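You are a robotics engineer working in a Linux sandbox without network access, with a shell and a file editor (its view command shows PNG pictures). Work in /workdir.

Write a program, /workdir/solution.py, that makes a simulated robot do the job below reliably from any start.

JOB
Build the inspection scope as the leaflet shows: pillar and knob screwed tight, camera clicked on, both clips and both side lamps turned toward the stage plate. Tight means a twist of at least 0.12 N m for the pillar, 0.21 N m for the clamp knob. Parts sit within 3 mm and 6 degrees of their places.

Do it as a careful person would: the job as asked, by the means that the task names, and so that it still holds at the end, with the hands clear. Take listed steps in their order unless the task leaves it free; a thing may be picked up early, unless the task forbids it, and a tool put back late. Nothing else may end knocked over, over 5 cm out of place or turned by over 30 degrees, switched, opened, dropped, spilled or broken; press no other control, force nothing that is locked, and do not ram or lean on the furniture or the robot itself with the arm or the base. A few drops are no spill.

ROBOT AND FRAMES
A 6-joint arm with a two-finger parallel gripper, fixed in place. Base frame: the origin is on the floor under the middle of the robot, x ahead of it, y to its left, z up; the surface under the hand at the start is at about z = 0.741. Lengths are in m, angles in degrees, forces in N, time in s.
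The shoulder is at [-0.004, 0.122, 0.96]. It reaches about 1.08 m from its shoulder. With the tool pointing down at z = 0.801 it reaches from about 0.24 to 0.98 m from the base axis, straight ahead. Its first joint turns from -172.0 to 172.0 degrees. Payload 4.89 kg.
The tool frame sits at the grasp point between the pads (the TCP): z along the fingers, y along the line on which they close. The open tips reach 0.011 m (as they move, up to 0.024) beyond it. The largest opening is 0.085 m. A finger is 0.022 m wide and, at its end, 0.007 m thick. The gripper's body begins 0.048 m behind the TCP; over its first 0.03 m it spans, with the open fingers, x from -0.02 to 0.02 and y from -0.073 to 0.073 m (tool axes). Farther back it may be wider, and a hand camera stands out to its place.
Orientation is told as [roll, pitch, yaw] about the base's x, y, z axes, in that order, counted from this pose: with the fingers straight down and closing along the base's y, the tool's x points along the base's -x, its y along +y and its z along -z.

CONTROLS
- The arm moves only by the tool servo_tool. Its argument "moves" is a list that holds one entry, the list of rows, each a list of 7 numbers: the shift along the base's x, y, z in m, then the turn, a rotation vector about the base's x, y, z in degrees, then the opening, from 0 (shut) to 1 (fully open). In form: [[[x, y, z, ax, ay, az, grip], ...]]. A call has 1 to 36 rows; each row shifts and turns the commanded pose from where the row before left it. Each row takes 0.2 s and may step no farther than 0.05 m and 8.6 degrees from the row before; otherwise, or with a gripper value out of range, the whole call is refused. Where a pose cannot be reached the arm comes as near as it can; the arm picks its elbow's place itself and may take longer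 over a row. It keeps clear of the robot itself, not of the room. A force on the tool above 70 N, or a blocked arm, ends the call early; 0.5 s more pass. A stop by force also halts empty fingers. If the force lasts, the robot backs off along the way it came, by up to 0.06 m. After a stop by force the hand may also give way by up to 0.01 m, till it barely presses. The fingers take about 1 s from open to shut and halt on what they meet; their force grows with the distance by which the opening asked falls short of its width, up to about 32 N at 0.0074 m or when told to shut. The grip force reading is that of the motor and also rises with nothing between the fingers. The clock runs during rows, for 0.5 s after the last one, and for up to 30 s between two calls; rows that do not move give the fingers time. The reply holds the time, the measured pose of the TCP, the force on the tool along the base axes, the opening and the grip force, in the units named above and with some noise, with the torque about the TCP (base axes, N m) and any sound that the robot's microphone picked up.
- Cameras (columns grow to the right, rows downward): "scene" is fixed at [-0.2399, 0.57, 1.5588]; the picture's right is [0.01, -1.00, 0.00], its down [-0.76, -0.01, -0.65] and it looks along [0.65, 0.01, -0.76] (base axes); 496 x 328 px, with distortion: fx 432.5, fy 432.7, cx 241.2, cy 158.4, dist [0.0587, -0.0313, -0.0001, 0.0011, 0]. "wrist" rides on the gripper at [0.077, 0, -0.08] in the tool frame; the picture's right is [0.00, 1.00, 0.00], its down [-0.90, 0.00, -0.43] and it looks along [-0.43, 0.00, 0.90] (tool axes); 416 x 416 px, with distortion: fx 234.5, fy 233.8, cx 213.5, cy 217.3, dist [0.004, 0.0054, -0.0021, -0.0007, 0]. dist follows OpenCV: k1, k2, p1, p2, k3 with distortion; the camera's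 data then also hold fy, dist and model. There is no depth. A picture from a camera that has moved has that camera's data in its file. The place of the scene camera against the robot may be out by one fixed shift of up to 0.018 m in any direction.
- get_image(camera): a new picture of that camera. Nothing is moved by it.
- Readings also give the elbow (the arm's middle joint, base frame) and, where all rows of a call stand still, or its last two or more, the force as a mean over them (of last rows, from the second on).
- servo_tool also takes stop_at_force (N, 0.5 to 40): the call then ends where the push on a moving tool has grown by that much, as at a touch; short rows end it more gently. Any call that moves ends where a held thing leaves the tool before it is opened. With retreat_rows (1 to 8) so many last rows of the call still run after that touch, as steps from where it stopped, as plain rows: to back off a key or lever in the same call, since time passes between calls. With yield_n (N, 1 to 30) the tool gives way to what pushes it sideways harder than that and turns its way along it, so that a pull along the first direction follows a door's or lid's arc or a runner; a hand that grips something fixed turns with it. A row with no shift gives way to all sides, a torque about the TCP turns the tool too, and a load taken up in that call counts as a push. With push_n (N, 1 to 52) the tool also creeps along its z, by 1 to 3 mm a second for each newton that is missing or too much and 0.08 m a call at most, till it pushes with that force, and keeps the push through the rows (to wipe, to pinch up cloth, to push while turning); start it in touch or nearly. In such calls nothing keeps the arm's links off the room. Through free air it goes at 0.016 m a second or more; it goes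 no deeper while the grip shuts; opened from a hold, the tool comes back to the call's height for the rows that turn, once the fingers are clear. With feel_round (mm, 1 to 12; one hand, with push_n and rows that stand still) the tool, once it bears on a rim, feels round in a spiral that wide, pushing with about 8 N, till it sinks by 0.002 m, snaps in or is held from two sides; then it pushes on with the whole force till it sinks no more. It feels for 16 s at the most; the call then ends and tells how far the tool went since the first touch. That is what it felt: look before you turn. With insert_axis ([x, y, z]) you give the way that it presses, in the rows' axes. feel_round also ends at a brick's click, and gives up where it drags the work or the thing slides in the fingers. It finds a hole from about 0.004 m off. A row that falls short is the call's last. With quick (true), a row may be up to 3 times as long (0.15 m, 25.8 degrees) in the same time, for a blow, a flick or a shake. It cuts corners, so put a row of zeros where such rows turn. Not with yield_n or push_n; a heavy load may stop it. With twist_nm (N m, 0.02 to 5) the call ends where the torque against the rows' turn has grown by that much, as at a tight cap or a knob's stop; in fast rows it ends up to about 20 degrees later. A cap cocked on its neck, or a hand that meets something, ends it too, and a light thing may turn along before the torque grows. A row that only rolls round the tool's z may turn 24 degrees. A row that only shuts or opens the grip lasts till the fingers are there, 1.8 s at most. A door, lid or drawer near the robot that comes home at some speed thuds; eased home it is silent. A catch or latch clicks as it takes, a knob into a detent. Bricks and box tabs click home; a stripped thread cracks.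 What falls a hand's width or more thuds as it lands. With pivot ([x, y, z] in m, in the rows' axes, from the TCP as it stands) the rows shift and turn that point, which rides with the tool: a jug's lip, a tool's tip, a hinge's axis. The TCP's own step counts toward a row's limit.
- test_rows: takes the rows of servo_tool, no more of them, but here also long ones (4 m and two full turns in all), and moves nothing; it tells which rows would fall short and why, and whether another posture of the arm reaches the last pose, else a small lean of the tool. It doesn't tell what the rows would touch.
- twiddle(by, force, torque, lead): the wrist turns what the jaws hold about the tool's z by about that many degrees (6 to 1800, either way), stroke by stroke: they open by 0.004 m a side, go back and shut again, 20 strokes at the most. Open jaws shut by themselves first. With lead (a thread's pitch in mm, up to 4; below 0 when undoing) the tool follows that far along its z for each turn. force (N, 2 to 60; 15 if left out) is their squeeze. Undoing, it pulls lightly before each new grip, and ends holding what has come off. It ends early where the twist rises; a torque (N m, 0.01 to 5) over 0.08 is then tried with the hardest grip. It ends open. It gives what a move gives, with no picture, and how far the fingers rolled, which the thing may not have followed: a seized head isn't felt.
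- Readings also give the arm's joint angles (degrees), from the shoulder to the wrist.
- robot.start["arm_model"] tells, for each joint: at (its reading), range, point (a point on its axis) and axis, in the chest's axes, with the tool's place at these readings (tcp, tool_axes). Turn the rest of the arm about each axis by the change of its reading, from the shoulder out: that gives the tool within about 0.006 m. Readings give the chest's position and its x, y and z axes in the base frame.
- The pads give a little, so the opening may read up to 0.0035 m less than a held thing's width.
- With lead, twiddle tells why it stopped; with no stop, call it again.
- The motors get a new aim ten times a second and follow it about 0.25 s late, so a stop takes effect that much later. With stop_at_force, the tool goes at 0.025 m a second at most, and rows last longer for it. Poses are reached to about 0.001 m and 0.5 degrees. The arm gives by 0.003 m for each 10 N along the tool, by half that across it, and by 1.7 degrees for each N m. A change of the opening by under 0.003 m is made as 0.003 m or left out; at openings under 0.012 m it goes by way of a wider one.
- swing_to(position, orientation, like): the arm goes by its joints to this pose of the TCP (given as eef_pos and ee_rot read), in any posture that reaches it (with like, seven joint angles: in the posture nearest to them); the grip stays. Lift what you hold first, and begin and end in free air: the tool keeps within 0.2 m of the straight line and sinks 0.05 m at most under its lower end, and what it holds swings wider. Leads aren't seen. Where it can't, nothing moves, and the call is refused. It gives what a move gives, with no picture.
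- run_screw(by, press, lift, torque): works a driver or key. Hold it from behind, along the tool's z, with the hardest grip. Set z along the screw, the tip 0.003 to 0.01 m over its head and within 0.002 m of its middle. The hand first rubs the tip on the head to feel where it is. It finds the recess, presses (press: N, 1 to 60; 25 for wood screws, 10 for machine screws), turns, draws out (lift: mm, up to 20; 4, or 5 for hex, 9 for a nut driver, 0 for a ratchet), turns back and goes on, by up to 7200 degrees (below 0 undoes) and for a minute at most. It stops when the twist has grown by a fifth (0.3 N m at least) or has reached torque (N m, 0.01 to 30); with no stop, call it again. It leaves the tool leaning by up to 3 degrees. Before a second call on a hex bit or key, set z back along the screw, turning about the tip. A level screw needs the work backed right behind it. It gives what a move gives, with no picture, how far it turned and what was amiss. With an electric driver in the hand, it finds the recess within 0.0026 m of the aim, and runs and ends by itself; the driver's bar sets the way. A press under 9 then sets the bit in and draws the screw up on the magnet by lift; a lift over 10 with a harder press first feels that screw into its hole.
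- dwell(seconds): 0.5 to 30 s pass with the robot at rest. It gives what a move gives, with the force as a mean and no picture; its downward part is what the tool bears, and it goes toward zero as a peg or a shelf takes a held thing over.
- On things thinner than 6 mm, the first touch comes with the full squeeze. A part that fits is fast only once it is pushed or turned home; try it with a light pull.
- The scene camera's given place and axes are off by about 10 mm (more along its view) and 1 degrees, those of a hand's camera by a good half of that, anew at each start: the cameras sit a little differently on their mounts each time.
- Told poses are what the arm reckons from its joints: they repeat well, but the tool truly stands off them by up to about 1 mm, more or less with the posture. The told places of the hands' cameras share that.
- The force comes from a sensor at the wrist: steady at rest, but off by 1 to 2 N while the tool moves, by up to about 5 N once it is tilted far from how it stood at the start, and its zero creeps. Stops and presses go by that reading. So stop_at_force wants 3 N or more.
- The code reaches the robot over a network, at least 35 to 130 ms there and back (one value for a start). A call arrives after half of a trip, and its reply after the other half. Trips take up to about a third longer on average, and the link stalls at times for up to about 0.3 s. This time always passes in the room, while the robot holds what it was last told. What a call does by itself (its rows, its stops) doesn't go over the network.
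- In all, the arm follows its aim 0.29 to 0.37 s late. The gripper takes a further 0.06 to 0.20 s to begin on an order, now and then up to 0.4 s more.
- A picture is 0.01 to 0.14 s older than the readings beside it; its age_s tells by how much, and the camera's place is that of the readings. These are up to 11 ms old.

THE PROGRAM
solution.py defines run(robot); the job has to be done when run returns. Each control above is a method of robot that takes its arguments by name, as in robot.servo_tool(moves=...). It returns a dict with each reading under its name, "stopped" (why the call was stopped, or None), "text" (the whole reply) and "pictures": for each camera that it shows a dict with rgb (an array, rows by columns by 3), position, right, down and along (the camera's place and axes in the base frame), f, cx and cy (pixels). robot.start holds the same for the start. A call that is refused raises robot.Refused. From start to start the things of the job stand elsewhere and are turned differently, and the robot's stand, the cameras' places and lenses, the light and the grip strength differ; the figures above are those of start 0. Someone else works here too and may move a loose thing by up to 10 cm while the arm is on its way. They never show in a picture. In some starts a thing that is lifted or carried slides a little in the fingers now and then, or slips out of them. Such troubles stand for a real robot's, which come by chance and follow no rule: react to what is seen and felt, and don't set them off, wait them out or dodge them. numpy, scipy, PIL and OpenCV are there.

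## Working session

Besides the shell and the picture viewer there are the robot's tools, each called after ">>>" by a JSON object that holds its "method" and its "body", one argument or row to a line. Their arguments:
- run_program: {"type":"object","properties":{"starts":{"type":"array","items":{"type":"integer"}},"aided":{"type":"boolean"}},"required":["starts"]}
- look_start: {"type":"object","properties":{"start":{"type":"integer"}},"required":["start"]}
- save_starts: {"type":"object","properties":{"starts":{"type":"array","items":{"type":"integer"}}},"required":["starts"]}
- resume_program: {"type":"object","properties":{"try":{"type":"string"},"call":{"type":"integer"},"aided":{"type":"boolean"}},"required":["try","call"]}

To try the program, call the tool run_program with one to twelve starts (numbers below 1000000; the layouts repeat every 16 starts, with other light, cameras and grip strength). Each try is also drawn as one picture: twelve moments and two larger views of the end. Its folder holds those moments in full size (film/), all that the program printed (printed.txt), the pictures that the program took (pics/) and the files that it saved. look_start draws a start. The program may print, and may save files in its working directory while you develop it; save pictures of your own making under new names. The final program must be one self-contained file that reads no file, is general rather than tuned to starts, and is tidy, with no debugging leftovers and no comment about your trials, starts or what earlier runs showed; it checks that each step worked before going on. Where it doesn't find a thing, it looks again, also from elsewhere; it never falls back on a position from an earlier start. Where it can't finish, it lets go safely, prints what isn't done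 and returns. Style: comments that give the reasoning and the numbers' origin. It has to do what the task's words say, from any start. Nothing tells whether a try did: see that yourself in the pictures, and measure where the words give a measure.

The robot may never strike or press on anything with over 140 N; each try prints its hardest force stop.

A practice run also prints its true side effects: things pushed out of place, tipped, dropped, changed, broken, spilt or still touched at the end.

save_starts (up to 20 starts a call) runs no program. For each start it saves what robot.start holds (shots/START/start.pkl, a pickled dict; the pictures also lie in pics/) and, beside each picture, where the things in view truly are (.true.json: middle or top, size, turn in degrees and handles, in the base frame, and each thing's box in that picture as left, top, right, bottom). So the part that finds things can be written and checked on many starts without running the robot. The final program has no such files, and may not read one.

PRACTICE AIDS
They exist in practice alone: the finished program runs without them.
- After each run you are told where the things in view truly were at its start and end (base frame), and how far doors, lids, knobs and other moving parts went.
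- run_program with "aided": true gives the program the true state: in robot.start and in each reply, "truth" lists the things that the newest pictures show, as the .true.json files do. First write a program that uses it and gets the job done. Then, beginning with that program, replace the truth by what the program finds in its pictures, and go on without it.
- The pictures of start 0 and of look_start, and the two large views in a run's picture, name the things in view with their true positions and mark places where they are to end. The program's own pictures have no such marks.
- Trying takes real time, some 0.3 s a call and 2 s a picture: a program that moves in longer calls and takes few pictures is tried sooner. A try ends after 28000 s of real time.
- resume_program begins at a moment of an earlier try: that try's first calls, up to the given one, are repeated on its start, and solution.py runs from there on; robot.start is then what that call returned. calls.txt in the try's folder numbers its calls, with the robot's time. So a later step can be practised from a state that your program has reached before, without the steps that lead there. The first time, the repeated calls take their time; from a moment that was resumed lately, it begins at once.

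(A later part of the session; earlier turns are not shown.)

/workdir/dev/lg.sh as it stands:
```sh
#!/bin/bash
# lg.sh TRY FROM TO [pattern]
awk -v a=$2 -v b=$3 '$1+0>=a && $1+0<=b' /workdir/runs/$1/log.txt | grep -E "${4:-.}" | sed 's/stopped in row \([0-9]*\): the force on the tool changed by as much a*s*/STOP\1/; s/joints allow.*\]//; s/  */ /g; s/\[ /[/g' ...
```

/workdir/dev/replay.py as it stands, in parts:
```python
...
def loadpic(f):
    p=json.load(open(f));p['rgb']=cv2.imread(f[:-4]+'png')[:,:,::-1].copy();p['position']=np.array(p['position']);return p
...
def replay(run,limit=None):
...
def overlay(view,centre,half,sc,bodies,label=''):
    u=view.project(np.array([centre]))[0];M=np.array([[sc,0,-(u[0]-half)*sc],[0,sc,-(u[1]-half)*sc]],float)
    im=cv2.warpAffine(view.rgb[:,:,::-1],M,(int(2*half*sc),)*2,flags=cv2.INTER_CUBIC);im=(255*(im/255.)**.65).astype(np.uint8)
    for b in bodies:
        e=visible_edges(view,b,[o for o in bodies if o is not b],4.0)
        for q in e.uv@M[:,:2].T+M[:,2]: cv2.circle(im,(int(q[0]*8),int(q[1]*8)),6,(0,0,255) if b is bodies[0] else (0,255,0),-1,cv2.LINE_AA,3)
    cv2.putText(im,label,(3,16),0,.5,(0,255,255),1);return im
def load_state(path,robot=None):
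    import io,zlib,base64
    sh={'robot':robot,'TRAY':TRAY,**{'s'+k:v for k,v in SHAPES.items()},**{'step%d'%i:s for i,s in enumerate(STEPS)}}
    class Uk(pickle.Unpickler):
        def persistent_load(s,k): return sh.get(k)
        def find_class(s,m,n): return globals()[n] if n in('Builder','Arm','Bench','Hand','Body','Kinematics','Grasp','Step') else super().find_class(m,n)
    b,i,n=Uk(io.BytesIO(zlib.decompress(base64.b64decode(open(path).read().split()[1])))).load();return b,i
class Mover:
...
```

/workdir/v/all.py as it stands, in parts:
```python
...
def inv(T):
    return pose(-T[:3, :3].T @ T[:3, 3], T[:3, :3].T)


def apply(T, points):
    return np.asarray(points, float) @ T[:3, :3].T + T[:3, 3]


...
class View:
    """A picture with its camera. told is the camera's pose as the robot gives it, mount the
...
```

```bash
cd /workdir && cat src/80_hand.py
```

```text
# ---------------------------------------------------------------- taking, carrying and letting go

SLIDE = 0.02                      # how far a part may slide down the pads unnoticed


def has_shifted(old, new, view, others):
    """Whether a view proves that a held part has gone from one pose to another. Shadows and things
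    behind it can bear out a wrong pose, so the edges that only the old pose has must be gone."""
    (won, fresh), (kept, stale) = (edges_found(a, [view], others, [b]).sum(1) for a, b in ((new, old), (old, new)))
    won, kept = won / (fresh + 6), (kept + 1) / (stale + 6)
    jump = np.abs(apply(new.T, new.shape.corners) - apply(old.T, old.shape.corners)).max() / MM
    chance = 4 / (len(visible_edges(view, old, others).index) + 5)          # a few edge points come and go
    better = new.likeness > max(0.4, old.likeness + max(chance, min(0.12, 0.03 * jump)))
    ends_moved = stale > 30 and jump > 3 and won > 2 * kept                # a long part's sides look the same after a slide
    return kept < 0.3 and (better or ends_moved)


class Hand:
    """Handles one part at a time, and keeps track of how it sits between the pads."""

    def __init__(self, arm, bench):
        self.arm, self.bench, self.grasp = arm, bench, None
        self.first_width = 0.0            # the opening read when the part was taken
        self.trusted = None               # the part's pose in the hand when it was taken, or last clearly seen to shift

    @property
    def part(self):
        """The pose of the held part."""
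        return self.arm.tool @ self.arm.in_hand

    def holding(self):
        """Empty fingers shut fully; even a clip's blade keeps them 0.8 mm apart."""
        return self.arm.opening > min(self.first_width / 2 - 0.1 * MM, 2 * MM)

    def move(self, T, step=0.015, rest=0, **options):
        """Takes the held part straight to a pose. Gives the reason for a stop by force, if any."""
        stop = self.arm.line(T @ inv(self.arm.in_hand), step, rest, **options)
        if not self.holding():
            raise Trouble("it slipped out")
        return stop

    def take(self, body, grasp):
        """Shuts the fingers on a part, after a last look from just over it."""
        arm, bench = self.arm, self.bench
        arm.grip(grasp.width + GAP)
        arm.travel(body.T @ grasp.T @ shift(z=-grasp.back), bench.terrain())
        view = bench.checked(arm.picture())
        if any(b.doubted for b in [body] + neighbours(body, bench.loose, 0.05)):
            raise Trouble("things have moved")
        fit(body, [view], bench.around(body), spread_about(pose(body.middle), body, (1, 1, 0.3), (0.1, 0.1, 1)), reaches=(4, 2, 2))
        self.grasp, goal = grasp, body.T @ grasp.T
        bench.handled.add(body.name)
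        arm.recentre()
        arm.line(goal @ shift(z=-grasp.back + 0.004), rest=2)
        arm.recentre()
        stop = arm.line(goal @ shift(z=-0.005), 0.005, rest=2, stop_at_force=6)
        stop = stop or arm.line(goal, 0.0012, rest=2, stop_at_force=4)
        if not stop or np.linalg.norm((arm.tool - goal)[:3, 3]) < 2 * MM:
            if stop:
                arm.line(moved(arm.aim, Z * 0.8 * MM))
            arm.grip(0, rest=2)
        if not -4.5 * MM < arm.opening - grasp.width < 3 * MM:
            body.doubted = True
            self.draw_back()
            raise Trouble("the grasp missed")
        # The pads centre the part and turn it square to them.
        contact = inv(arm.tool) @ body.T @ grasp.contact @ turn(X, -90)
        contact = aligned(moved(contact, -Y * contact[1, 3]), Y) @ turn(X, 90)
        self.seat(contact @ inv(grasp.contact), body)
        bench.loose = [b for b in bench.loose if b is not body]
        bench.built = [b for b in bench.built if b is not body]
        bench.held, self.first_width = body, arm.opening

    def seat(self, in_hand, body, trusted=True):
        self.arm.in_hand, self.arm.load = in_hand, apply(in_hand, body.shape.sparse)
        self.trusted = in_hand if trusted else self.trusted

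    def rise_for(self, T):
        """How far the part has to be raised from a pose to be clear of everything by 15 mm."""
        return max(0.0, 0.015 - self.bench.terrain().above(apply(T, self.bench.held.shape.sparse), 7).min())

    def lift(self):
        """Raises the part clear of everything. Tells whether it came along."""
        arm = self.arm
        stop = arm.line(moved(arm.aim, Z * self.rise_for(self.part)), 0.005, rest=4, stop_at_force=25)
        if stop or not self.holding():
            return False
        self.sight(self.bench.checked(arm.picture()))
        return True

    def sight(self, view):
        """Fits the held part. One view tells little about depth, so the fit is held to what can happen:
        the part slides down the pads, turns about their line, and a pin turns about its own. All these
        views are alike and would add up their errors, so each fit begins from the trusted pose."""
        body, arm = self.bench.held, self.arm
        others = self.bench.around(body)
        believed = view.tool @ self.trusted
        contact = believed @ self.grasp.contact
        across = unit(np.cross(view.tool[:3, 1], Z))
        pads = pose(contact[:3, 3], np.c_[across, view.tool[:3, 1], np.cross(across, view.tool[:3, 1])])

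        def attempt(T, mm, degrees):
            probe = Body(body.shape, T)
            weight = (spread_about(T @ inv(believed) @ pads, probe, (0.4, 0.4, mm), np.inf)
                      + spread_about(T @ self.grasp.contact, probe, np.inf, (0.3, degrees, 3)))
            fit(probe, [view], others, weight, reaches=(5, 3, 2, 2))
            probe.likeness = sharpness(probe, [view], others)
            return probe

        best = near = attempt(believed, 0.5, 1)
        if near.likeness < SURE + 0.1 or np.linalg.norm((near.T @ self.grasp.contact - contact)[:3, 3]) > 0.8 * MM:
            # Just over a surface, the part's shadow joins its outline and makes it seem turned.
            may_turn = near.likeness < 0.4 or self.rise_for(believed) < 5 * MM
            poses = [contact @ turn(Y, a) @ inv(self.grasp.contact) for a in (range(-40, 41, 4) if may_turn else [0])]
            shifts = np.arange(-0.03, 0.0121, MM)[:, None] * pads[:3, 2]
            for T in [near.T] + scan(body.shape, poses, shifts, [view], 4):
                far = attempt(T, 3, 5 if may_turn else 0.5)
                if far.likeness > best.likeness and has_shifted(near, far, view, others):
                    best = far
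        body.likeness, body.T = best.likeness, best.T if best.likeness > GONE else believed
        self.seat(inv(view.tool) @ body.T, body, best is not near)
        self.grasp.width = max(self.grasp.width, arm.opening)

    def as_planned(self):
        """Whether the part still sits in the hand about as it was taken."""
        S = self.arm.in_hand @ self.grasp.T
        return np.linalg.norm(S[:3, 3]) < 1.5 * MM and angle_between(self.arm.in_hand[:3, 2], self.grasp.T[2, :3]) < 2.5

    def suited(self, places, rise):
        """Of places (pose, price), the best for the part as it now sits in the hand; None if none will do."""
        terrain, kinematics, width = self.bench.terrain(), self.arm.kinematics, self.grasp.width
        if not places:
            return None
        tools = np.array([T for T, _ in places]) @ inv(self.arm.in_hand)
        price = awkwardness(kinematics, terrain, tools, rise) + [price for _, price in places]
        some = np.isfinite(price)
        price[some] += crowding(tools[some], terrain, width)
        good = (places[k][0] for k in np.argsort(price)[:np.isfinite(price).sum()]
                if can_leave(kinematics, terrain, tools[k], width, self.grasp.back))
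        return next((T for T in itertools.islice(good, 6) if self.arm.route(self.over(T), terrain) is not None), None)

    def over(self, T):
        """The tool's pose with the part clear above a pose."""
        return moved(T, Z * self.rise_for(T)) @ inv(self.arm.in_hand)

    def carry(self, T):
        """Takes the part to above a pose, with room for a slide under it where the arm's reach allows."""
        arm, goal, load = self.arm, self.over(T), self.arm.load
        try:
            arm.load = np.concatenate([load] + [load[::2] - SLIDE * tool[2, :3] for tool in (arm.tool, goal)])
            arm.travel(moved(goal, Z * SLIDE), self.bench.terrain())
        except NoWay:
            arm.load = load
            arm.travel(goal, self.bench.terrain())
        finally:
            arm.load = load
        if not self.holding():
            raise Trouble("it slipped out")
        arm.recentre()

    def set_down(self, T):
        """Puts the part on the mat, by touch."""
        self.carry(T)
        self.sight(self.bench.checked(self.arm.picture()))
        if not self.as_planned():
            T = self.suited([(T, 0.0)], 0.02)
        if T is None:
            raise Trouble("it has shifted in the fingers")
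        if not self.move(moved(T, Z * 0.004), 0.005, rest=2, stop_at_force=5):
            self.move(moved(T, -Z * 0.004), 0.0008, rest=2, stop_at_force=3.5)
        self.bench.held.stops += 1
        self.bench.loose.append(self.let_go())

    def park(self):
        """Puts the part down on a free spot, in whichever way its place in the hand allows."""
        body, terrain = self.bench.held, self.bench.terrain()
        spots = free_spots(terrain, self.bench.mat, self.arm.kinematics.foot)
        rests = [rest for rest, _ in rests_of(body.name, True)]
        T = self.suited([(T, price + 2 * k) for k, rest in enumerate(rests)
                         for T, price in stations(terrain, spots, body.name, rest, 20)], 0.02)
        if T is None:
            T = self.suited(self.low_places(spots), 0.02)
        if T is None:
            raise Trouble("there is no place to put it down")
        self.grasp.T = inv(self.arm.in_hand)
        self.set_down(T)

    def low_places(self, spots):
        """Poses in which the part, or else the hand, just touches the mat. The price is the part's height."""
        shape, terrain, places = self.bench.held.shape, self.bench.terrain(), []
        fingers, rest = hand_points(round((self.grasp.width + GAP) / MM))
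        for R in Arm.ORIENTATIONS:
            T = pose(R=R) @ self.arm.in_hand
            centre = apply(T, shape.mass_centre)
            height = centre[2] - min((self.arm.load @ R[2]).min(), (fingers @ R[2]).min() - 3 * MM, (rest @ R[2]).min() - 6 * MM)
            places += [(moved(T, spot - centre + Z * height), height / (3 * MM)) for spot in spots]
        return [(T, price) for T, price in places if terrain.above(apply(T, shape.sparse), 7).min() > -0.5 * MM]

    def let_go(self):
        body, self.bench.held = self.bench.held, None
        body.T = self.part
        self.arm.load = np.zeros((0, 3))
        self.draw_back(way_out(body.shape, inv(self.arm.in_hand), self.grasp.width))
        return body

    def draw_back(self, back=None):
        """Opens the fingers and takes them off the part along the tool's axis."""
        arm = self.arm
        arm.grip(self.grasp.width + GAP, rest=2)
        if arm.line(arm.aim @ shift(z=-(back or self.grasp.back)), 0.005, rest=1, stop_at_force=15):
            arm.line(moved(arm.aim, Z * 0.03), 0.005, stop_at_force=25)


def turned(T, axis, degrees, sink=0.0):
    """A pose turned about the z of the frame axis, and lowered along it."""
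    return axis @ turn(Z, degrees) @ shift(z=-sink) @ inv(axis) @ T
```

```bash
cd /workdir && dev/lg.sh 028_start34 755 815 . 170; echo; dev/lg.sh 028_start35 412 480 . 170
```

```text
755 confirm lamp True 0.51 [-0.49 0.91 0.15 0.83 0.85 -0.57]
755 ===== 12 lamp t=1872 cpu=532 MB=575
761 examine lamp True 0.60 [0.15 0.31 -0.84 -0.21 0.11 0.08] tilt 90 [-196. -219. 8.]
761 plan lamp 1.4 lean 4/5 False [0.08 -4. 23. ]
768 took lamp w14.7 [-0.06 0. -0.12 0. 0.22 0. ]
770 sight lamp 0.53 [-0.22 -0.25 0.02 0.41 0.59 -0.5 ]
772 sight lamp 0.48 [0.08 0.05 0.13 -0.27 -0.58 1.75]
774 set_down/attempt [367.3 558.4 770.3] F [-0.6 0. 0.7] M [-7 -1 4] w14.7 STOP9
786 examine lamp True 0.55 [0.47 -0.32 0.06 -0.24 -0.54 -0.34] tilt 90 [-30. -250. 8.]
786 plan lamp 13.2 lean 64/24 True [-0.09 6. 28. ]
793 took lamp w14.7 [0.12 0. 0.51 0. 0.03 -0. ]
795 sight lamp 0.49 [0.17 -0.53 0.11 0.12 -0.47 -0.14]
796 travel/carry [389.1 545.7 949.2] F [-2.1 -1.3 0.9] M [8 -6 -26] w0.0 stopped in row 7: the held thing left the tool; the commande
796 PRINT lamp: stopped in row 7: the held thing left the tool; the commanded pose is now the measured one
797 lift/attempt [389. 545.8 949.2] F [-1.9 -1.2 0.5] M [9 -4 -23] w0.0 heard: thud, thud
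799 confirm lamp False 0.49 [137.76 -163.92 174.6 37.06 102.73 103.88]

412 confirm washer True 0.37 [-0.57 0.18 1.03 -1.14 4.35 -179.74]
412 ===== 10 knob t=965 cpu=120 MB=407
418 examine knob False 0.01 [1.86 -0.89 -0.5 0.26 0.14 1.03] tilt 0 [208. -161. 19.]
418 PRINT knob: things have moved
430 examine knob True 0.54 [-0.82 -0.09 -2.55 -1.54 3.36 1.83] tilt 0 [238. -111. 6.]
430 recovered knob
440 examine knob True 0.49 [-0.22 -0.09 0.16 -0.03 0.01 2.19] tilt 0 [238. -111. 6.]
440 plan knob 0.5 lean 0/0 True [0. 0. 14.5]
447 took knob w32.0 [0.46 0. 0.35 0. 0.32 0. ]
449 sight knob 0.40 [0.76 -0.02 0.69 -0.01 -1.12 0.08]
451 sight knob 0.41 [-0.06 0.14 -0.01 -0.01 0.17 -0.08]
451 aims base [-0.28 -0.07 -0.06] aim [-0.17 0.18 -0. ] part [-0. 0.59 47.86 0.25 0.1 ] lag [-0.32 0.13 0.18 -0.09 -0.18 0.03]
454 sight knob 0.41 [0.02 -0.06 0.09 -0. -0.45 0.07]
454 aims base [-0.1 -0. -0.05] aim [-0.19 0.24 0. ] part [0.43 0.36 15.63 0.79 -0.14] lag [-0.11 -0.09 0.27 -0.03 -0.16 -0. ]
457 sight knob 0.43 [-0.01 0.02 -0.08 0.02 -0.04 -0.11]
457 aims base [-0.09 0.12 -0.1 ] aim [-0.25 0.24 0. ] part [0.17 -0.24 15.93 0.07 0.2 ] lag [0.07 -0.08 0.04 -0.08 -0. -0.05]
458 pass_rim/lower [585.4 600.5 942.6] F [0.6 0.1 -0.4] M [0 6 2] w32.0 
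459 pass_rim/lower [585.6 600.3 937.2] F [0.4 0.3 -0.4] M [-6 0 1] w32.0 
460 home [0.28 -0.4 2.33] [-0.3 0.27 0.28]
461 screw/attempt [586.6 600.6 932.4] F [0.3 0.1 0.2] M [-2 3 1] w47.5 fingers rolled: 1060.0 strokes: 7
462 screw/attempt [587.7 600.2 929.8] F [0.2 -0. 0. ] M [2 -1 2] w0.0 the grip shut on nothing fingers rolled: 180.0 strokes: 2
463 screw/attempt [587.7 600.2 929.8] F [0.2 -0. -0. ] M [-1 0 1] w0.0 the jaws are shut, and hold nothing fingers rolled: 0.0 strokes: 0
464 screw/attempt [587.7 600.2 929.8] F [0.2 -0. -0. ] M [2 -3 1] w0.0 the jaws are shut, and hold nothing fingers rolled: 0.0 strokes: 0
465 screw/attempt [587.7 600.2 929.8] F [0.2 -0. -0. ] M [1 1 1] w0.0 the jaws are shut, and hold nothing fingers rolled: 0.0 strokes: 0
465 PRINT knob: it doesn't get tight
466 screw/attempt [587.7 600.2 929.8] F [0.2 -0. -0. ] M [2 1 1] w0.0 the jaws are shut, and hold nothing fingers rolled: 0.0 strokes: 0
467 screw/attempt [587.7 600.2 929.8] F [0.1 -0. 0. ] M [-1 0 1] w0.0 the jaws are shut, and hold nothing fingers rolled: 0.0 strokes: 0
468 screw/attempt [587.7 600.2 929.8] F [0.1 -0.1 0. ] M [1 1 1] w0.0 the jaws are shut, and hold nothing fingers rolled: 0.0 strokes: 0
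469 screw/attempt [587.7 600.2 929.8] F [0.1 -0. 0. ] M [1 -2 1] w0.0 the jaws are shut, and hold nothing fingers rolled: 0.0 strokes: 0
470 screw/attempt [587.7 600.2 929.8] F [0.1 -0. -0. ] M [2 -2 1] w0.0 the jaws are shut, and hold nothing fingers rolled: 0.0 strokes: 0
470 PRINT knob: it doesn't get tight
471 screw/attempt [587.7 600.2 929.8] F [0.1 -0. -0. ] M [0 -1 1] w0.0 the jaws are shut, and hold nothing fingers rolled: 0.0 strokes: 0
472 screw/attempt [587.7 600.2 929.8] F [0. -0. -0.] M [2 -3 1] w0.0 the jaws are shut, and hold nothing fingers rolled: 0.0 strokes: 0
473 screw/attempt [587.7 600.2 929.8] F [0. -0. -0.] M [1 -2 1] w0.0 the jaws are shut, and hold nothing fingers rolled: 0.0 strokes: 0
474 screw/attempt [587.7 600.2 929.8] F [0. -0. -0.] M [1 -2 1] w0.0 the jaws are shut, and hold nothing fingers rolled: 0.0 strokes: 0
475 screw/attempt [587.7 600.2 929.8] F [0. -0. 0.] M [1 -1 1] w0.0 the jaws are shut, and hold nothing fingers rolled: 0.0 strokes: 0
475 PRINT knob: it doesn't get tight
476 screw/attempt [587.7 600.2 929.8] F [0. -0. 0.] M [1 -1 1] w0.0 the jaws are shut, and hold nothing fingers rolled: 0.0 strokes: 0
477 screw/attempt [587.7 600.2 929.8] F [0. -0. 0.] M [0 -3 1] w0.0 the jaws are shut, and hold nothing fingers rolled: 0.0 strokes: 0
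478 screw/attempt [587.7 600.2 929.8] F [0. -0. -0.] M [0 -1 1] w0.0 the jaws are shut, and hold nothing fingers rolled: 0.0 strokes: 0
479 screw/attempt [587.7 600.2 929.8] F [0. -0. -0.] M [2 -4 2] w0.0 the jaws are shut, and hold nothing fingers rolled: 0.0 strokes: 0
480 screw/attempt [587.7 600.2 929.8] F [0. 0. -0.] M [2 -4 1] w0.0 the jaws are shut, and hold nothing fingers rolled: 0.0 strokes: 0
480 PRINT knob: it doesn't get tight
```

```bash
cd /workdir && cat src/30_models.py src/75_steps.py; cd runs/028_start35; python - <<'E'
import cv2,numpy as np,glob
fs=['o_0418.png','o_0430.png','o_0440.png','o_0449.png','o_0451.png','o_0457.png']
ims=[cv2.imread(f) for f in fs]
cv2.imwrite('/workdir/v/a.png',np.vstack([np.hstack(ims[:3]),np.hstack(ims[3:])]))
E
```

```text
# ---------------------------------------------------------------- the parts
# All measures in mm, fitted to close pictures of the parts. A part's z is its axis, from its foot.
# The base's frame lies on its top, with the label toward -y.

STAGE_AT, PILLAR_AT, ROD_AT = (0, -22, 0), (0, 58, 0), (0, 88, 0)
CLIPS_AT, LAMPS_AT = ((48, -22, 0), (-48, -22, 0)), ((68, 24, 0), (-68, 24, 0))


def arm_shape(colour, height, bore, outer):
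    """The ring lamp and the lens arm: a ring 80 mm ahead of the pillar's eye, the rod's eye 30 mm behind."""
    return Shape([(colour, tube(bore, outer, 0, height, (0, -80, 0), 1)),
                  (colour, tube(10.4, 16, 0, height, chamfer=1)),
                  (colour, tube(4.4, 9, 0, height, (0, 30, 0), 1)),
                  (colour, block((-10.8, 10.8), (-77 + bore, -11.7), (0, height))),
                  (colour, block((-6, 6), (13, 24), (0, height)))], fused=True)


def lamp_shape():
    t = np.linspace(0, 1, 9)[:, None]
    knots = np.array([(0, 40), (0, 57.5), (0.8, 67.5), (13.3, 67.4)])
    neck = (1 - t) ** 3 * knots[0] + 3 * t * (1 - t) * ((1 - t) * knots[1] + t * knots[2]) + t ** 3 * knots[3]
    return Shape([("black", lathe([(0, 0), (3.9, 0), (3.9, 13), (7.4, 13), (7.4, 37), (3, 40), (0, 40)])),
                  ("wire", hose(neck, 2.3)),
                  ("black", lathe([(0, 0), (3.5, 0), (6.9, 3.5), (6.9, 17.7), (0, 17.7)], (13.3, 0, 67.4), 126.5))])


SHAPES = {
    "base": Shape([("white", block((-84.6, 84.6), (-101.6, 101.6), (-14, 0), 13.7)),
                   ("white", tube(30.2, 33, 0, 3.2, STAGE_AT)),
                   ("wire", lathe([(0, 0), (4, 0), (4, 11), (3, 12), (0, 12)], PILLAR_AT)),
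                   ("white", tube(4.3, 8, 0, 22, ROD_AT))]
                  + [("white", tube(3, 7, 0, 8, at)) for at in CLIPS_AT]
                  + [("black", tube(4.8, 9, 0, 14, at)) for at in LAMPS_AT]),
    "pillar": Shape([("steel", lathe([(0, 0), (10, 0), (10, 127), (9, 128), (3, 128), (3, 147.3),
                                      (2.3, 148), (0, 148)]))]),
    "rod": Shape([("wire", lathe([(0, 0), (4, 0), (4, 131.2), (3.2, 132), (0, 132)]))]),
    "plate": Shape([("black", lathe([(0, 0), (28.9, 0), (28.9, 8), (0, 8)]))]),
    "long sleeve": Shape([("black", tube(10.4, 15, 0, 60, chamfer=1))]),
    "short sleeve": Shape([("black", tube(10.4, 15, 0, 30, chamfer=1))]),
    "clip": Shape([("steel", lathe([(0, 0), (2.3, 0), (2.3, 7.3), (5.5, 7.3), (5.5, 19.5), (4.8, 21.8), (0, 21.8)])),
                   ("wire", block((0, 32.1), (-4.5, 4.5), (7.4, 8.3)))]),
    "ring lamp": arm_shape("lit", 18, 22, 36),
    "lens arm": arm_shape("blue", 22, 19.4, 26),
    "washer": Shape([("steel", tube(3.8, 15, 0, 6, chamfer=1))]),
    "knob": Shape([("blue", lathe([(0, 0), (9, 0), (9, 13.5), (16, 13.5), (16, 25.4), (14.4, 27), (0, 27)]))]),
    "lamp": lamp_shape(),
    "lens": Shape([("black", lathe([(0, 0), (19, 0), (19, 48), (23, 48), (23, 72.8), (21.8, 74), (0, 74)])),
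                   ("wire", tube(11.6, 17, 74, 94, chamfer=1))]),
    "adapter": Shape([("brass", lathe([(0, 0), (11, 0), (11, 16), (16, 16), (16, 36), (12, 36), (12, 40), (0, 40)]))]),
    "camera": Shape([("red", block((-23, 23), (-23, 23), (6, 46), 4)), ("black", tube(13, 17, 0, 6))]),
}

# The workplace, in the frame of the mat's top: x to the right, y to the back.
MAT_SIZE, MAT_THICKNESS, MAT_LEVEL = np.array([0.774, 0.636]), 3 * MM, 0.742
MAT = Shape([("teal", block((-387, 387), (-318, 318), (-3, 0)))], pitch=8)
TRAY = Shape([("tray", block((-121.8, 121.8), (-134.9, 134.9), (-5, 0), 6)), ("tray", tube(4.3, 7.4, 0, 22.4, (24, 100.4, 0)))]
             + [("tray", tube(2.7, 6, 0, 9, (x, -109, 0))) for x in (-98, -24)]
             + [("tray", tube(4.2, 7.4, 0, 14, (x, -49, 0))) for x in (-98, -24)]
             + [("tray", lathe([(0, 0), (4, 0), (4, top), (0, top)], at)) for top, at in ((12, (87.7, 100.4, 0)), (7, (88, -109, 0)))])
TRAY_SIZE = (0.2436, 0.2698)
SLABS = {"tray": Shape([("tray", block((-121.8, 121.8), (-134.9, 134.9), (-5, 0)))], pitch=50),
         "base": Shape([("white", block((-84.6, 84.6), (-101.6, 101.6), (-14, 0)))], pitch=50)}
ON_TRAY = {"pillar": (87.7, 100.4, 0), "rod": (24, 100.4, 0), "washer": (88, -109, 7)}      # the kit's own places
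LEAFLET = Shape([("white", apply(turn(X, -26), block((-210.5, 210.5), (0, 2), (0, 297))))], pitch=6)
LEAFLET_ROOM = Shape([("white", block((-214, 214), (y, 200), (0, min(2.05 * (y + 5), 270)))) for y in range(0, 130, 5)], pitch=40)
SURROUNDINGS = Shape([("wall", block((492, 700), (-700, 700), (0, 1500))),
                      ("other kit", block((-700, -470), (-700, 700), (0, 40)))], pitch=200)


# ---------------------------------------------------------------- the leaflet's steps

class Step:
    """A part's seat in the base's frame, in mm. rims: how far above its seat it meets each rim that
    it has to pass; mate: the part with the lowest of them. drop: a thin part may be let go this far
    over its seat, since the tips can't follow it down. A screw has the torque that makes it tight
    (N m), its pitch, and the height over its seat at which its thread begins."""

    def __init__(self, name, at, z, rims, mate=None, yaw=0.0, drop=0.0, torque=0.0, pitch=0.0, thread=0.0):
        self.name, self.mate, self.drop = name, mate, drop * MM
        self.torque, self.pitch, self.thread = torque, pitch * MM, thread * MM
        self.seat = pose((np.array(at) + Z * z) * MM) @ turn(Z, yaw)
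        self.rims = [rim * MM for rim in rims]


def toward_stage(at):
    return np.degrees(np.arctan2(STAGE_AT[1] - at[1], STAGE_AT[0] - at[0]))


STEPS = [Step("pillar", PILLAR_AT, 0, [12], torque=0.12, pitch=1.25, thread=5.5),
         Step("rod", ROD_AT, 0, [22]),
         Step("plate", STAGE_AT, 0, [3.2], drop=3.5),
         Step("long sleeve", PILLAR_AT, 0, [128], "pillar"),
         *(Step("clip", at, 0.7, [7.3], yaw=toward_stage(at)) for at in CLIPS_AT),
         Step("ring lamp", PILLAR_AT, 60, [72, 68], "pillar"),
         Step("short sleeve", PILLAR_AT, 78, [50], "pillar"),
         Step("lens arm", PILLAR_AT, 108, [24, 20], "pillar"),
         Step("washer", PILLAR_AT, 130, [18], "pillar", drop=6),
         Step("knob", PILLAR_AT, 136, [12], "pillar", torque=0.21, pitch=1.0, thread=6.5),
         *(Step("lamp", at, 1.5, [12.5], yaw=toward_stage(at)) for at in LAMPS_AT),
         Step("lens", STAGE_AT, 82, [48], "lens arm"),
         Step("adapter", STAGE_AT, 158, [18], "lens"),
         Step("camera", STAGE_AT, 194, [6], "adapter")]

# These can still be turned in their seats, and are if they are off by more than so many degrees:
# half the 6 allowed, or what moves an arm's ring by 2 mm.
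SWIVELS = {"clip": 2.5, "lamp": 3, "camera": 3, "ring lamp": 1.5, "lens arm": 1.5}
```

View /workdir/v/a.png

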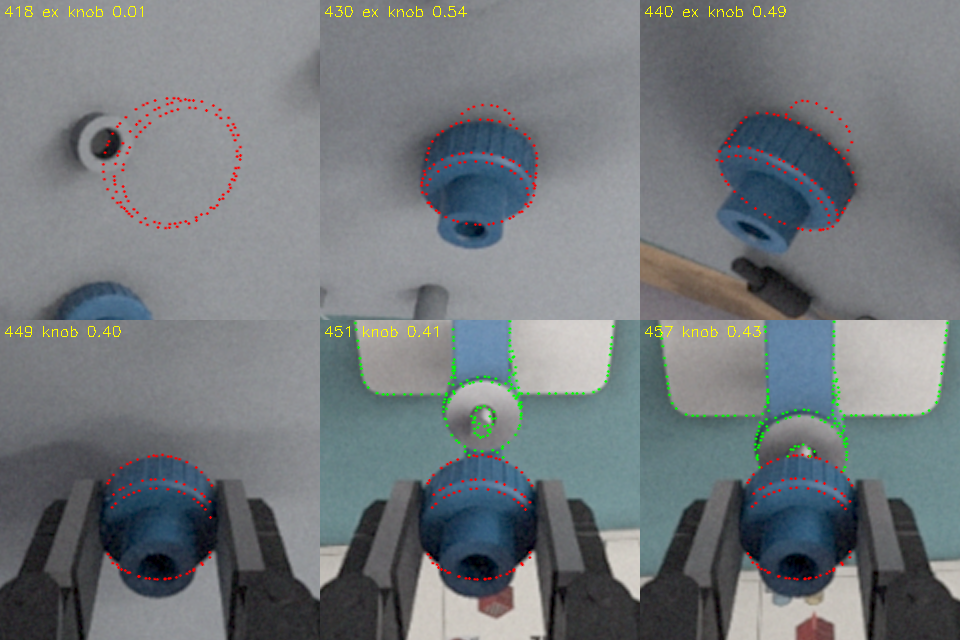

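```bash
cd /workdir && cat > dev/t41.py <<'E'
exec(open('/workdir/dev/replay.py').read())
run=sys.argv[1];target=np.array(eval(sys.argv[2]));lo,hi=int(sys.argv[3]),int(sys.argv[4]);half=int(sys.argv[5]) if len(sys.argv)>5 else 45
b,i=load_state(f'/workdir/runs/{run}/state_00.txt',Mover());arm=b.arm;B=b.bench
calls=[int(l.split()[0]) for l in open(f'/workdir/runs/{run}/calls.txt') if 'get_image' in l]
files=sorted(glob.glob(f'/workdir/runs/{run}/pics/*_wrist.json'),key=lambda f:int(os.path.basename(f).split('_')[0]))[1:]
V=[]
for n,f in zip(calls,files):
    if lo<=n<=hi:
        p=loadpic(f);v=View(p,arm.mount);v.n=n
        c=apply(inv(v.T),target)
        if c[2]>0.03 and np.abs(c[:2]/c[2]).max()<0.8: V.append(v)
if len(V)>10: V=[V[int(k)] for k in np.linspace(0,len(V)-1,10)]
ims=[overlay(v,target,half,110/half,[],'%d %.2f'%(v.n,np.linalg.norm(v.eye-target))) for v in V]
while len(ims)%5: ims.append(ims[0]*0)
cv2.imwrite('/workdir/v/a.png',np.vstack([np.hstack(ims[k:k+5]) for k in range(0,len(ims),5)]))
E
python dev/t41.py 028_start35 "[0.649,0.354,0.761]" 0 418 40
```

```text
(no output)
```

View /workdir/v/a.png

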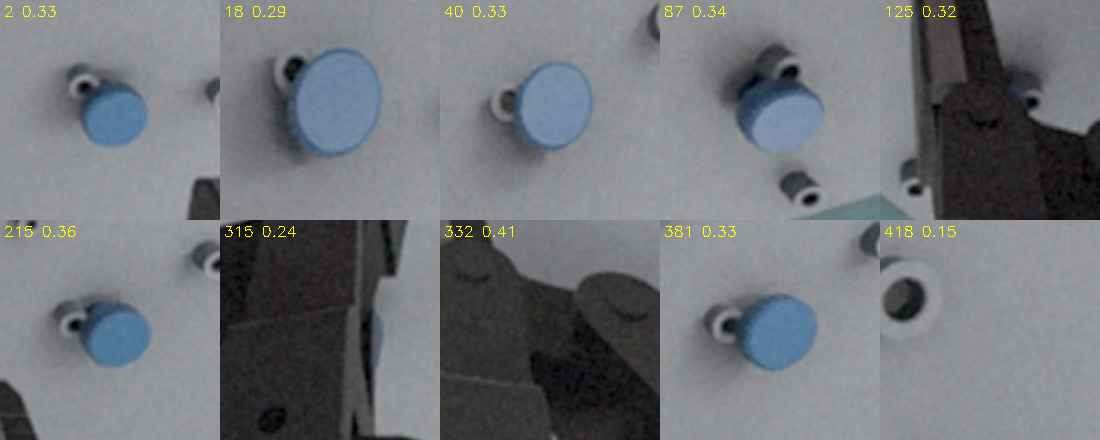

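```bash
cd /workdir && dev/lg.sh 028_start35 379 418 . 150; python dev/t41.py 028_start35 "[0.675,0.35,0.761]" 379 418 100; sed -n '380,418p' runs/028_start35/calls.txt | cut -c1-110 | head -40
```

```text
379 confirm lens arm True 0.62 [-0.13 0.52 0.95 2.65 -0. 0.05]
379 ===== 9 washer t=902 cpu=117 MB=407
385 examine washer True 0.53 [0.21 -0.12 -0.21 0.01 -0.02 -7.56] tilt 0 [325. -244. 15.]
385 plan washer 0.0 lean 0/0 True [0. 0. -1.5]
392 took washer w29.3 [-0.28 0. -0.02 0. 0.13 0. ]
394 sight washer 0.51 [0.03 0.09 0.24 -0.02 -0.61 -0.14]
397 sight washer 0.64 [-1.04 -0.01 -1.55 0.01 0.66 0.16]
397 aims base [-0.11 0.02 -0.03] aim [-0.15 0.11 -0. ] part [-1.32 0.22 53.33 -0.14 0.57] lag [-0.06 0.23 -0.37 0.01 0. -0.02]
400 sight washer 0.63 [0.04 0.02 -0.02 -0. 0.03 0.11]
400 aims base [0.21 0.1 0.09] aim [-0.4 0.07 0. ] part [-0.49 -0.22 21.69 0.07 0.18] lag [0.15 -0.11 0.09 -0.06 0.09 0. ]
403 sight washer 0.63 [-0. -0.01 -0.01 0. 0.01 -0.01]
403 aims base [0.02 0. 0.06] aim [-0.4 0.05 0. ] part [-0.45 -0.26 21.61 0.08 0.2 ] lag [0.23 -0.07 0.16 -0.06 0.08 0. ]
404 pass_rim/lower [583.9 600.7 928.7] F [0.2 -0.1 -0.3] M [2 2 2] w29.3 
405 pass_rim/lower [584.8 600.3 924. ] F [2.4 -0.4 0.3] M [-4 -10 2] w29.3 
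407 lower/attempt [585.1 600.1 911.6] F [0.5 -0.6 0.9] M [-1 -5 2] w29.3 STOP16
407 home [-0.55 0.07 2.41] [0.22 -0.78 1.21]
412 confirm washer True 0.37 [-0.57 0.18 1.03 -1.14 4.35 -179.74]
412 ===== 10 knob t=965 cpu=120 MB=407
418 examine knob False 0.01 [1.86 -0.89 -0.5 0.26 0.14 1.03] tilt 0 [208. -161. 19.]
418 PRINT knob: things have moved
380 907.5 s servo_tool
381 907.6 s get_image
382 910.1 s servo_tool
383 910.2 s get_image
384 912.5 s servo_tool
385 912.6 s get_image
386 914.4 s servo_tool
387 917.5 s servo_tool
388 917.6 s get_image
389 918.9 s servo_tool
390 920.6 s servo_tool
391 922.7 s servo_tool
392 924.4 s servo_tool
393 926.7 s servo_tool
394 926.8 s get_image
395 932.5 s servo_tool
396 937.9 s servo_tool
397 938.0 s get_image
398 939.9 s servo_tool
399 942.8 s servo_tool
400 942.8 s get_image
401 944.6 s servo_tool
402 946.0 s servo_tool
403 946.1 s get_image
404 947.9 s servo_tool
405 950.5 s servo_tool
406 952.0 s servo_tool
407 955.7 s servo_tool
408 957.2 s servo_tool
409 958.9 s servo_tool
410 958.9 s get_image
411 965.0 s servo_tool
412 965.0 s get_image
413 968.8 s servo_tool
414 968.9 s get_image
415 971.4 s servo_tool
416 971.5 s get_image
417 973.6 s servo_tool
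418 973.7 s get_image
```

View /workdir/v/a.png

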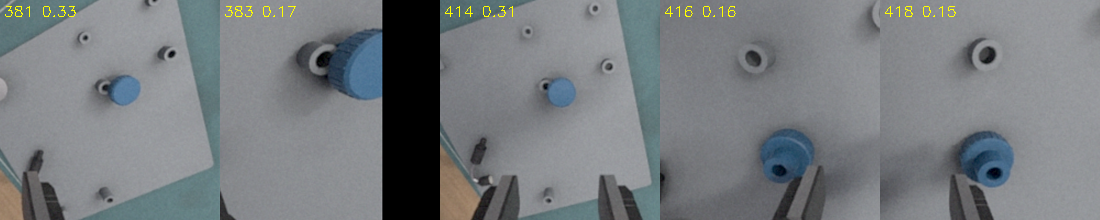

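```bash
cd /workdir && cat src/70_grasp.py
```

```text
# ---------------------------------------------------------------- choosing a grasp

class Hold:
    """A line in a part, along the z of a frame, on which the pads may close; measures in mm.
    flats: the only turns of the hand about it that meet flat sides squarely."""

    def __init__(self, low, high, width, frame=np.eye(4), flats=None, price=0.0):
        self.low, self.high, self.width, self.frame, self.flats, self.price = low, high, width, frame, flats, price


HOLDS = {
    "pillar": [Hold(45, 126, 20)], "rod": [Hold(50, 131, 8)], "plate": [Hold(0, 8, 57.8)], "washer": [Hold(0, 6, 30)],
    "long sleeve": [Hold(0, 60, 30)], "short sleeve": [Hold(0, 30, 30)], "knob": [Hold(13.5, 25.4, 32)],
    "lens": [Hold(48, 72.8, 46), Hold(74, 94, 34, price=0.5), Hold(0, 48, 38, price=1)],
    "camera": [Hold(6, 46, 46, flats=(0, 90, 180, 270))],
    "ring lamp": [Hold(0, 18, 21.6, shift(y=-0.03), (90, 270)), Hold(0, 18, 72, shift(y=-0.08), price=3)],
    "lens arm": [Hold(0, 22, 21.6, shift(y=-0.035), (90, 270)), Hold(0, 22, 52, shift(y=-0.08), price=3)],
    # The second holds of these serve to fetch a part that lies crosswise at the end of the reach.
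    "clip": [Hold(8.5, 19.5, 11), Hold(16, 32, 0.9, shift(z=0.00785) @ turn(Y, 90), (90, 270), 6)],
    "lamp": [Hold(13, 37, 14.8), Hold(3.5, 17.7, 13.8, shift(0.0133, 0, 0.0674) @ turn(Y, 126.5), price=6)],
    "adapter": [Hold(16, 36, 32), Hold(-8, 8, 40, shift(z=0.02) @ turn(Y, 90), (90, 270), 4)],
}
GAP = 10 * MM                     # the fingers open this much wider than the part

# Clearances to the side and below (mm) with the price of making do with them: for the fingers, and the rest.
FINGER_ROOM = ((3, 2.0, 0.0), (1, 1.5, 0.5), (1, 0.8, 1.5), (0, 0.6, 3.0))
HAND_ROOM = ((15, 10, 0.0), (7, 5, 0.7), (3, 3, 2.0))


class Grasp:
    """T: the tool's pose in the part's frame. contact: a frame at the middle of the touching line,
    with y along the closing line. back: how far the tool draws back to be clear of the part.
    start, goal: the part's poses where it is taken and where it is set down."""

    def __init__(self, T, contact, width, back, start, goal, cost):
        self.T, self.contact, self.width, self.back = T, contact, width, back
        self.start, self.goal, self.cost = start, goal, cost


def way_out(shape, T, width):
    return max(0.02, tip_reach(width) + 0.008 - apply(inv(T), shape.corners)[:, 2].min())


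@functools.lru_cache(maxsize=None)
def placings(hold, lean):
    """Ways to lay the pads on a part with the tool leaning (toward the camera's far side): the tool's
    poses in the frame of the held line, the heights of contact, and prices, the best first."""
    low, high, width = hold.low, hold.high, hold.width
    R = (turn(Y, lean) @ DOWN)[:3, :3]
    fine = 1.0 if width < 12 else 2.0
    asides = np.arange(-12, 13, fine) if lean else np.zeros(1)
    heights = np.arange(low - 10, high + 8, max(0.5 * fine if lean else 0.5, (high - low) / 25))
    tips = np.array([(u, 0, z) for u in asides for z in heights])
    line = np.linspace(low, high, 200)
    on_pad = (line[None, :, None] * Z - tips[:, None]) @ R
    touch = (np.abs(on_pad[..., 0]) < 10) & (on_pad[..., 2] < -0.5) & (on_pad[..., 2] > -35)
    length = touch.mean(1) * (high - low)
    good = length > min(4.5, 0.3 * (high - low))
    tips, touch, on_pad, length = tips[good], touch[good], on_pad[good], length[good]
    height = (touch * line).sum(1) / touch.sum(1)
    middle = (on_pad * touch[..., None]).sum(1) / touch.sum(1)[:, None]
    # A long touching line near the pad's middle holds best; a deep grasp only hides the part. With
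    # less than 6 mm the pads' rounded ends ride up on the chamfer and squeeze the part out.
    price = (3 * np.maximum(1 - length / min(18, high - low), 0) + 2 * np.maximum(6 - length, 0) + np.abs(middle[:, 0]) / 12
             + np.maximum(2.5 + on_pad[..., 2].min(1, where=touch, initial=0) / 2.5, 0) * 2
             + np.maximum(-middle[:, 2] - 11, 0) / 15)
    order = np.argsort(price)
    return poses_of(tips[order] * MM - R[:, 2] * tip_reach(width * MM), R), height[order] * MM, price[order]


def misses_part(shape, T, width):
    """Whether the hand touches the part with its pads only, both when shut and on its way in."""
    points = apply(inv(T), shape.sparse)
    points[:, 1] = np.abs(points[:, 1])
    swept = np.concatenate([points[::2] + Z * d for d in (0.004, 0.01, 0.018, 0.03, 0.045)])
    return all(box.distance(cloud).min() > (0.6 if k < 2 else 2.5) * MM
               for cloud, opening in ((points, width + 2 * MM), (swept, width + GAP))
               for k, box in enumerate(hand_boxes(round(opening * 1e4))))


def crowding(T, terrain, width):
    """The price of the tightness round the hand at each pose, open and shut; infinite where it doesn't fit."""
    total = np.zeros(len(T))
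    for kind, rooms in enumerate((FINGER_ROOM, HAND_ROOM)):
        points = np.concatenate([hand_points(round(w / MM))[kind][::1 + kind] for w in (width, width + GAP)])
        price, left = np.full(len(T), np.inf), np.isfinite(total)
        for margin, height, cost in reversed(rooms):
            left[left] = terrain.clears(T[left], points[::9], margin, height)
            left[left] = terrain.clears(T[left], points, margin, height)
            price[left] = cost
        total += price
    return total


def can_leave(kinematics, terrain, T, width, back):
    """Whether the open hand can come and go along its own axis."""
    path = np.array([T @ shift(z=-d) for d in np.linspace(0, back, 7)[1:]])
    fingers, rest = hand_points(round((width + GAP) / MM))
    return (terrain.clears(path, fingers, 1, 0.5).all() and terrain.clears(path, rest, 3, 3).all()
            and np.isfinite(kinematics.strain(path, terrain)).all())


def awkwardness(kinematics, terrain, T, rise):
    """The price of tool poses for the arm, there and so much higher, and of their lean and slant."""
    flat = T.reshape(-1, 4, 4)
    higher = flat.copy()
    higher[:, 2, 3] += rise
    lean, slant = np.degrees(np.arccos(np.clip(-flat[:, 2, 2], -1, 1))), np.degrees(np.arcsin(np.abs(flat[:, 2, 1]).clip(0, 1)))
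    price = np.where((lean < 66) & (slant < 17), lean / 30 + np.maximum(lean - 48, 0) / 8 + slant / 8, np.inf)
    for poses in (flat, higher):
        some = np.isfinite(price)
        price[some] += kinematics.strain(poses[some], terrain) / 2 if some.any() else 0
    return price.reshape(T.shape[:-2])


def choose_grasp(kinematics, terrain, name, starts, goals, rise, straight=False, via=()):
    """The best grasp that serves both to take a part at one of the starts and to set it down at one
    of the goals, all (pose, price); None if there is none. rise: from how high it has to come down.
    straight: along its axis only. via: poses that it must pass too. The terrain leaves the part out."""
    shape = SHAPES[name]
    ways = []
    for hold in HOLDS[name]:
        up = (starts[0][0] @ hold.frame)[2, :3]
        level = np.degrees(np.arctan2(up[1], up[0])) if abs(up[2]) < 0.999 else 0      # closes level
        turns = np.arange(0, 360, 15) if abs(up[2]) > 0.5 else np.add.outer((0, 180), (0, -7, 7, -14, 14)).ravel()
        ways += [(hold, a, lean) for a in hold.flats or level + turns for lean in range(-180, 180, 5)]
    frames = np.array([hold.frame @ turn(Z, a) for hold, a, _ in ways])
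    rough = frames @ np.array([shift(z=max(hold.high - 12, (hold.low + hold.high) / 2) * MM) @ turn(Y, lean) @ DOWN
                               @ shift(z=-0.016) for hold, _, lean in ways])
    ends = [np.array([T for T, _ in end]) for end in (starts, goals)]
    usable = np.all([(end[0] @ rough)[:, 2, 2] < -0.35 for end in ends], axis=0)
    ways, frames, rough = [way for way, u in zip(ways, usable) if u], frames[usable], rough[usable]
    if not ways:
        return None
    tools = [end[None] @ rough[:, None] for end in ends]
    prices = [awkwardness(kinematics, terrain, T, height) + np.array([price for _, price in end])
              for T, height, end in zip(tools, (0.03, rise), (starts, goals))]
    sight = tools[1][..., 2, :3] @ unit(LENS[:3, 3] - 0.03 * Z)        # how steeply the camera sees the part
    prices[1] += 1.5 * np.maximum(0.6 - sight, 0)
    if straight:                                                       # screwing is easiest along the axis
        prices[1] += np.where(tools[1][..., 2, 2] < -0.999, 0, 4)
        prices[1] += np.abs(kinematics.solve(tools[1].reshape(-1, 4, 4))[2].reshape(sight.shape)) / 100
    bounds, best = prices[0].min(1) + prices[1].min(1) + [hold.price for hold, _, _ in ways], None
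    for k in np.argsort(bounds)[:np.isfinite(bounds).sum()]:
        limit = best.cost - 0.1 if best else np.inf
        if bounds[k] > limit - 0.2:
            break
        poses, heights, price = placings(ways[k][0], ways[k][2])
        poses, width = frames[k] @ poses, ways[k][0].width * MM
        lever = (apply(frames[k], heights[:, None] * Z) - shape.mass_centre) @ ends[0][0][:2, :3].T
        price = price + bounds[k] + np.maximum(np.linalg.norm(lever, axis=1) - 0.025, 0) / 0.02      # its weight turns it
        chosen = np.zeros((2, len(poses)), int)
        for side, end in enumerate(ends):
            extra, least = prices[side][k] - prices[side][k].min(), np.full(len(poses), np.inf)
            for e in np.argsort(extra)[:min(14, np.isfinite(extra).sum())]:
                open_ = np.nonzero((price + extra[e] < limit) & (extra[e] < least - 0.05))[0]
                total = extra[e] + crowding(end[e] @ poses[open_], terrain, width)
                if np.isfinite(total).any():
                    T = poses[open_[total.argmin()]]
                    if can_leave(kinematics, terrain, end[e] @ T, width, way_out(shape, T, width)):
                        better = total < least[open_]
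                        least[open_[better]], chosen[side, open_[better]] = total[better], e
            price = price + least
        for T in via:
            some = price < limit
            price[some] += crowding(T @ poses[some], terrain, width) / len(via)
        for i in np.argsort(price)[:(price < limit).sum()]:
            start, goal = ends[0][chosen[0, i]], ends[1][chosen[1, i]]
            back = way_out(shape, poses[i], width)
            if misses_part(shape, poses[i], width) and all(can_leave(kinematics, terrain, T @ poses[i], width, back)
                                                           for T in (start, goal)):
                best = Grasp(poses[i], frames[k] @ shift(z=heights[i]), width, back, start, goal, price[i])
                break
    return best


def free_spots(terrain, mat, foot, count=4):
    """Places on the bare mat, far from everything and within easy reach."""
    bare = (np.abs(terrain.maps[0][::5, ::5]) < 0.5 * MM).astype(np.uint8)
    room = cv2.distanceTransform(bare, cv2.DIST_L2, 5) * 5 * MM
    rows, columns = np.indices(bare.shape)
    places = apply(mat, np.dstack([columns * 5 * MM + terrain.LOW[0], rows * 5 * MM + terrain.LOW[1], 0 * rows]))
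    merit = np.minimum(room, 0.1) - 0.15 * np.abs(np.linalg.norm((places - foot)[..., :2], axis=2) - 0.65) - (room < 0.02)
    spots = []
    for _ in range(count):
        spots.append(places.reshape(-1, 3)[merit.argmax()])
        merit[np.linalg.norm(places - spots[-1], axis=2) < 0.07] -= 1
    return spots


def stations(terrain, spots, name, rest, spin=360):
    """Poses, with prices, in which a part can be put down on the way, resting like this. spin: the step
    between the yaws of a round part that stands."""
    shape, found = SHAPES[name], []
    for spot in spots:
        for yaw in range(0, 360, spin if name in ROUND and abs(rest[2, 2]) > 0.999 else 20):
            T = pose(spot) @ turn(Z, yaw) @ rest
            under = apply(T, shape.sparse) * (1, 1, 0) + Z * spot[2]
            if terrain.above(under, 7).min() > -0.5 * MM:
                found.append((T, 0.0 if terrain.above(under, 25).min() > -0.5 * MM else 0.7))
    return found


def plan_move(kinematics, terrain, mat, body, goals, rise, straight):
    """The grasp for a part's next move: to one of the goals, or, where that is impossible or much
    harder, to a free spot from which it goes better. Gives the grasp, or None, and which of the two it is."""
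    name, here = body.name, [(body.T, 0.0)]
    best = choose_grasp(kinematics, terrain, name, here, goals, rise, straight)
    final, price = True, best.cost if best else np.inf
    if price < (4 if straight else 5.5) + 4 * body.stops:
        return best, final
    spots = free_spots(terrain, mat, kinematics.foot)
    rests = [body.shape.resting(-body.T[2, :3])]
    if name not in ("clip", "lamp", "rod") and tilt_of(body.T) > 20:
        rests.append(np.eye(4))
    for rest in rests:
        options = stations(terrain, spots, name, rest)
        for _ in range(4):
            second = options and choose_grasp(kinematics, terrain, name, options, goals, rise, straight)
            if not second or second.cost + 1.5 > price:
                break
            first = choose_grasp(kinematics, terrain, name, here, [(second.start, 0.0)] + [
                (second.start @ turn(Z, a), 0.0) for a in range(15, 360, 15) if name in ROUND], 0.03)
            if first and max(first.cost, second.cost) + 1.5 < price:
                best, final, price = first, False, max(first.cost, second.cost) + 1.5
                break
            options = [(T, p) for T, p in options if turn_between(T, second.start) > 25
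                       or np.linalg.norm((T - second.start)[:3, 3]) > 0.06]
    if best is None and tilt_of(body.T) > 135:              # upside down: onto its side first
        options = stations(terrain, spots, name, body.shape.resting(X))
        best, final = options and choose_grasp(kinematics, terrain, name, here, options, 0.03), False
    return best, final
```

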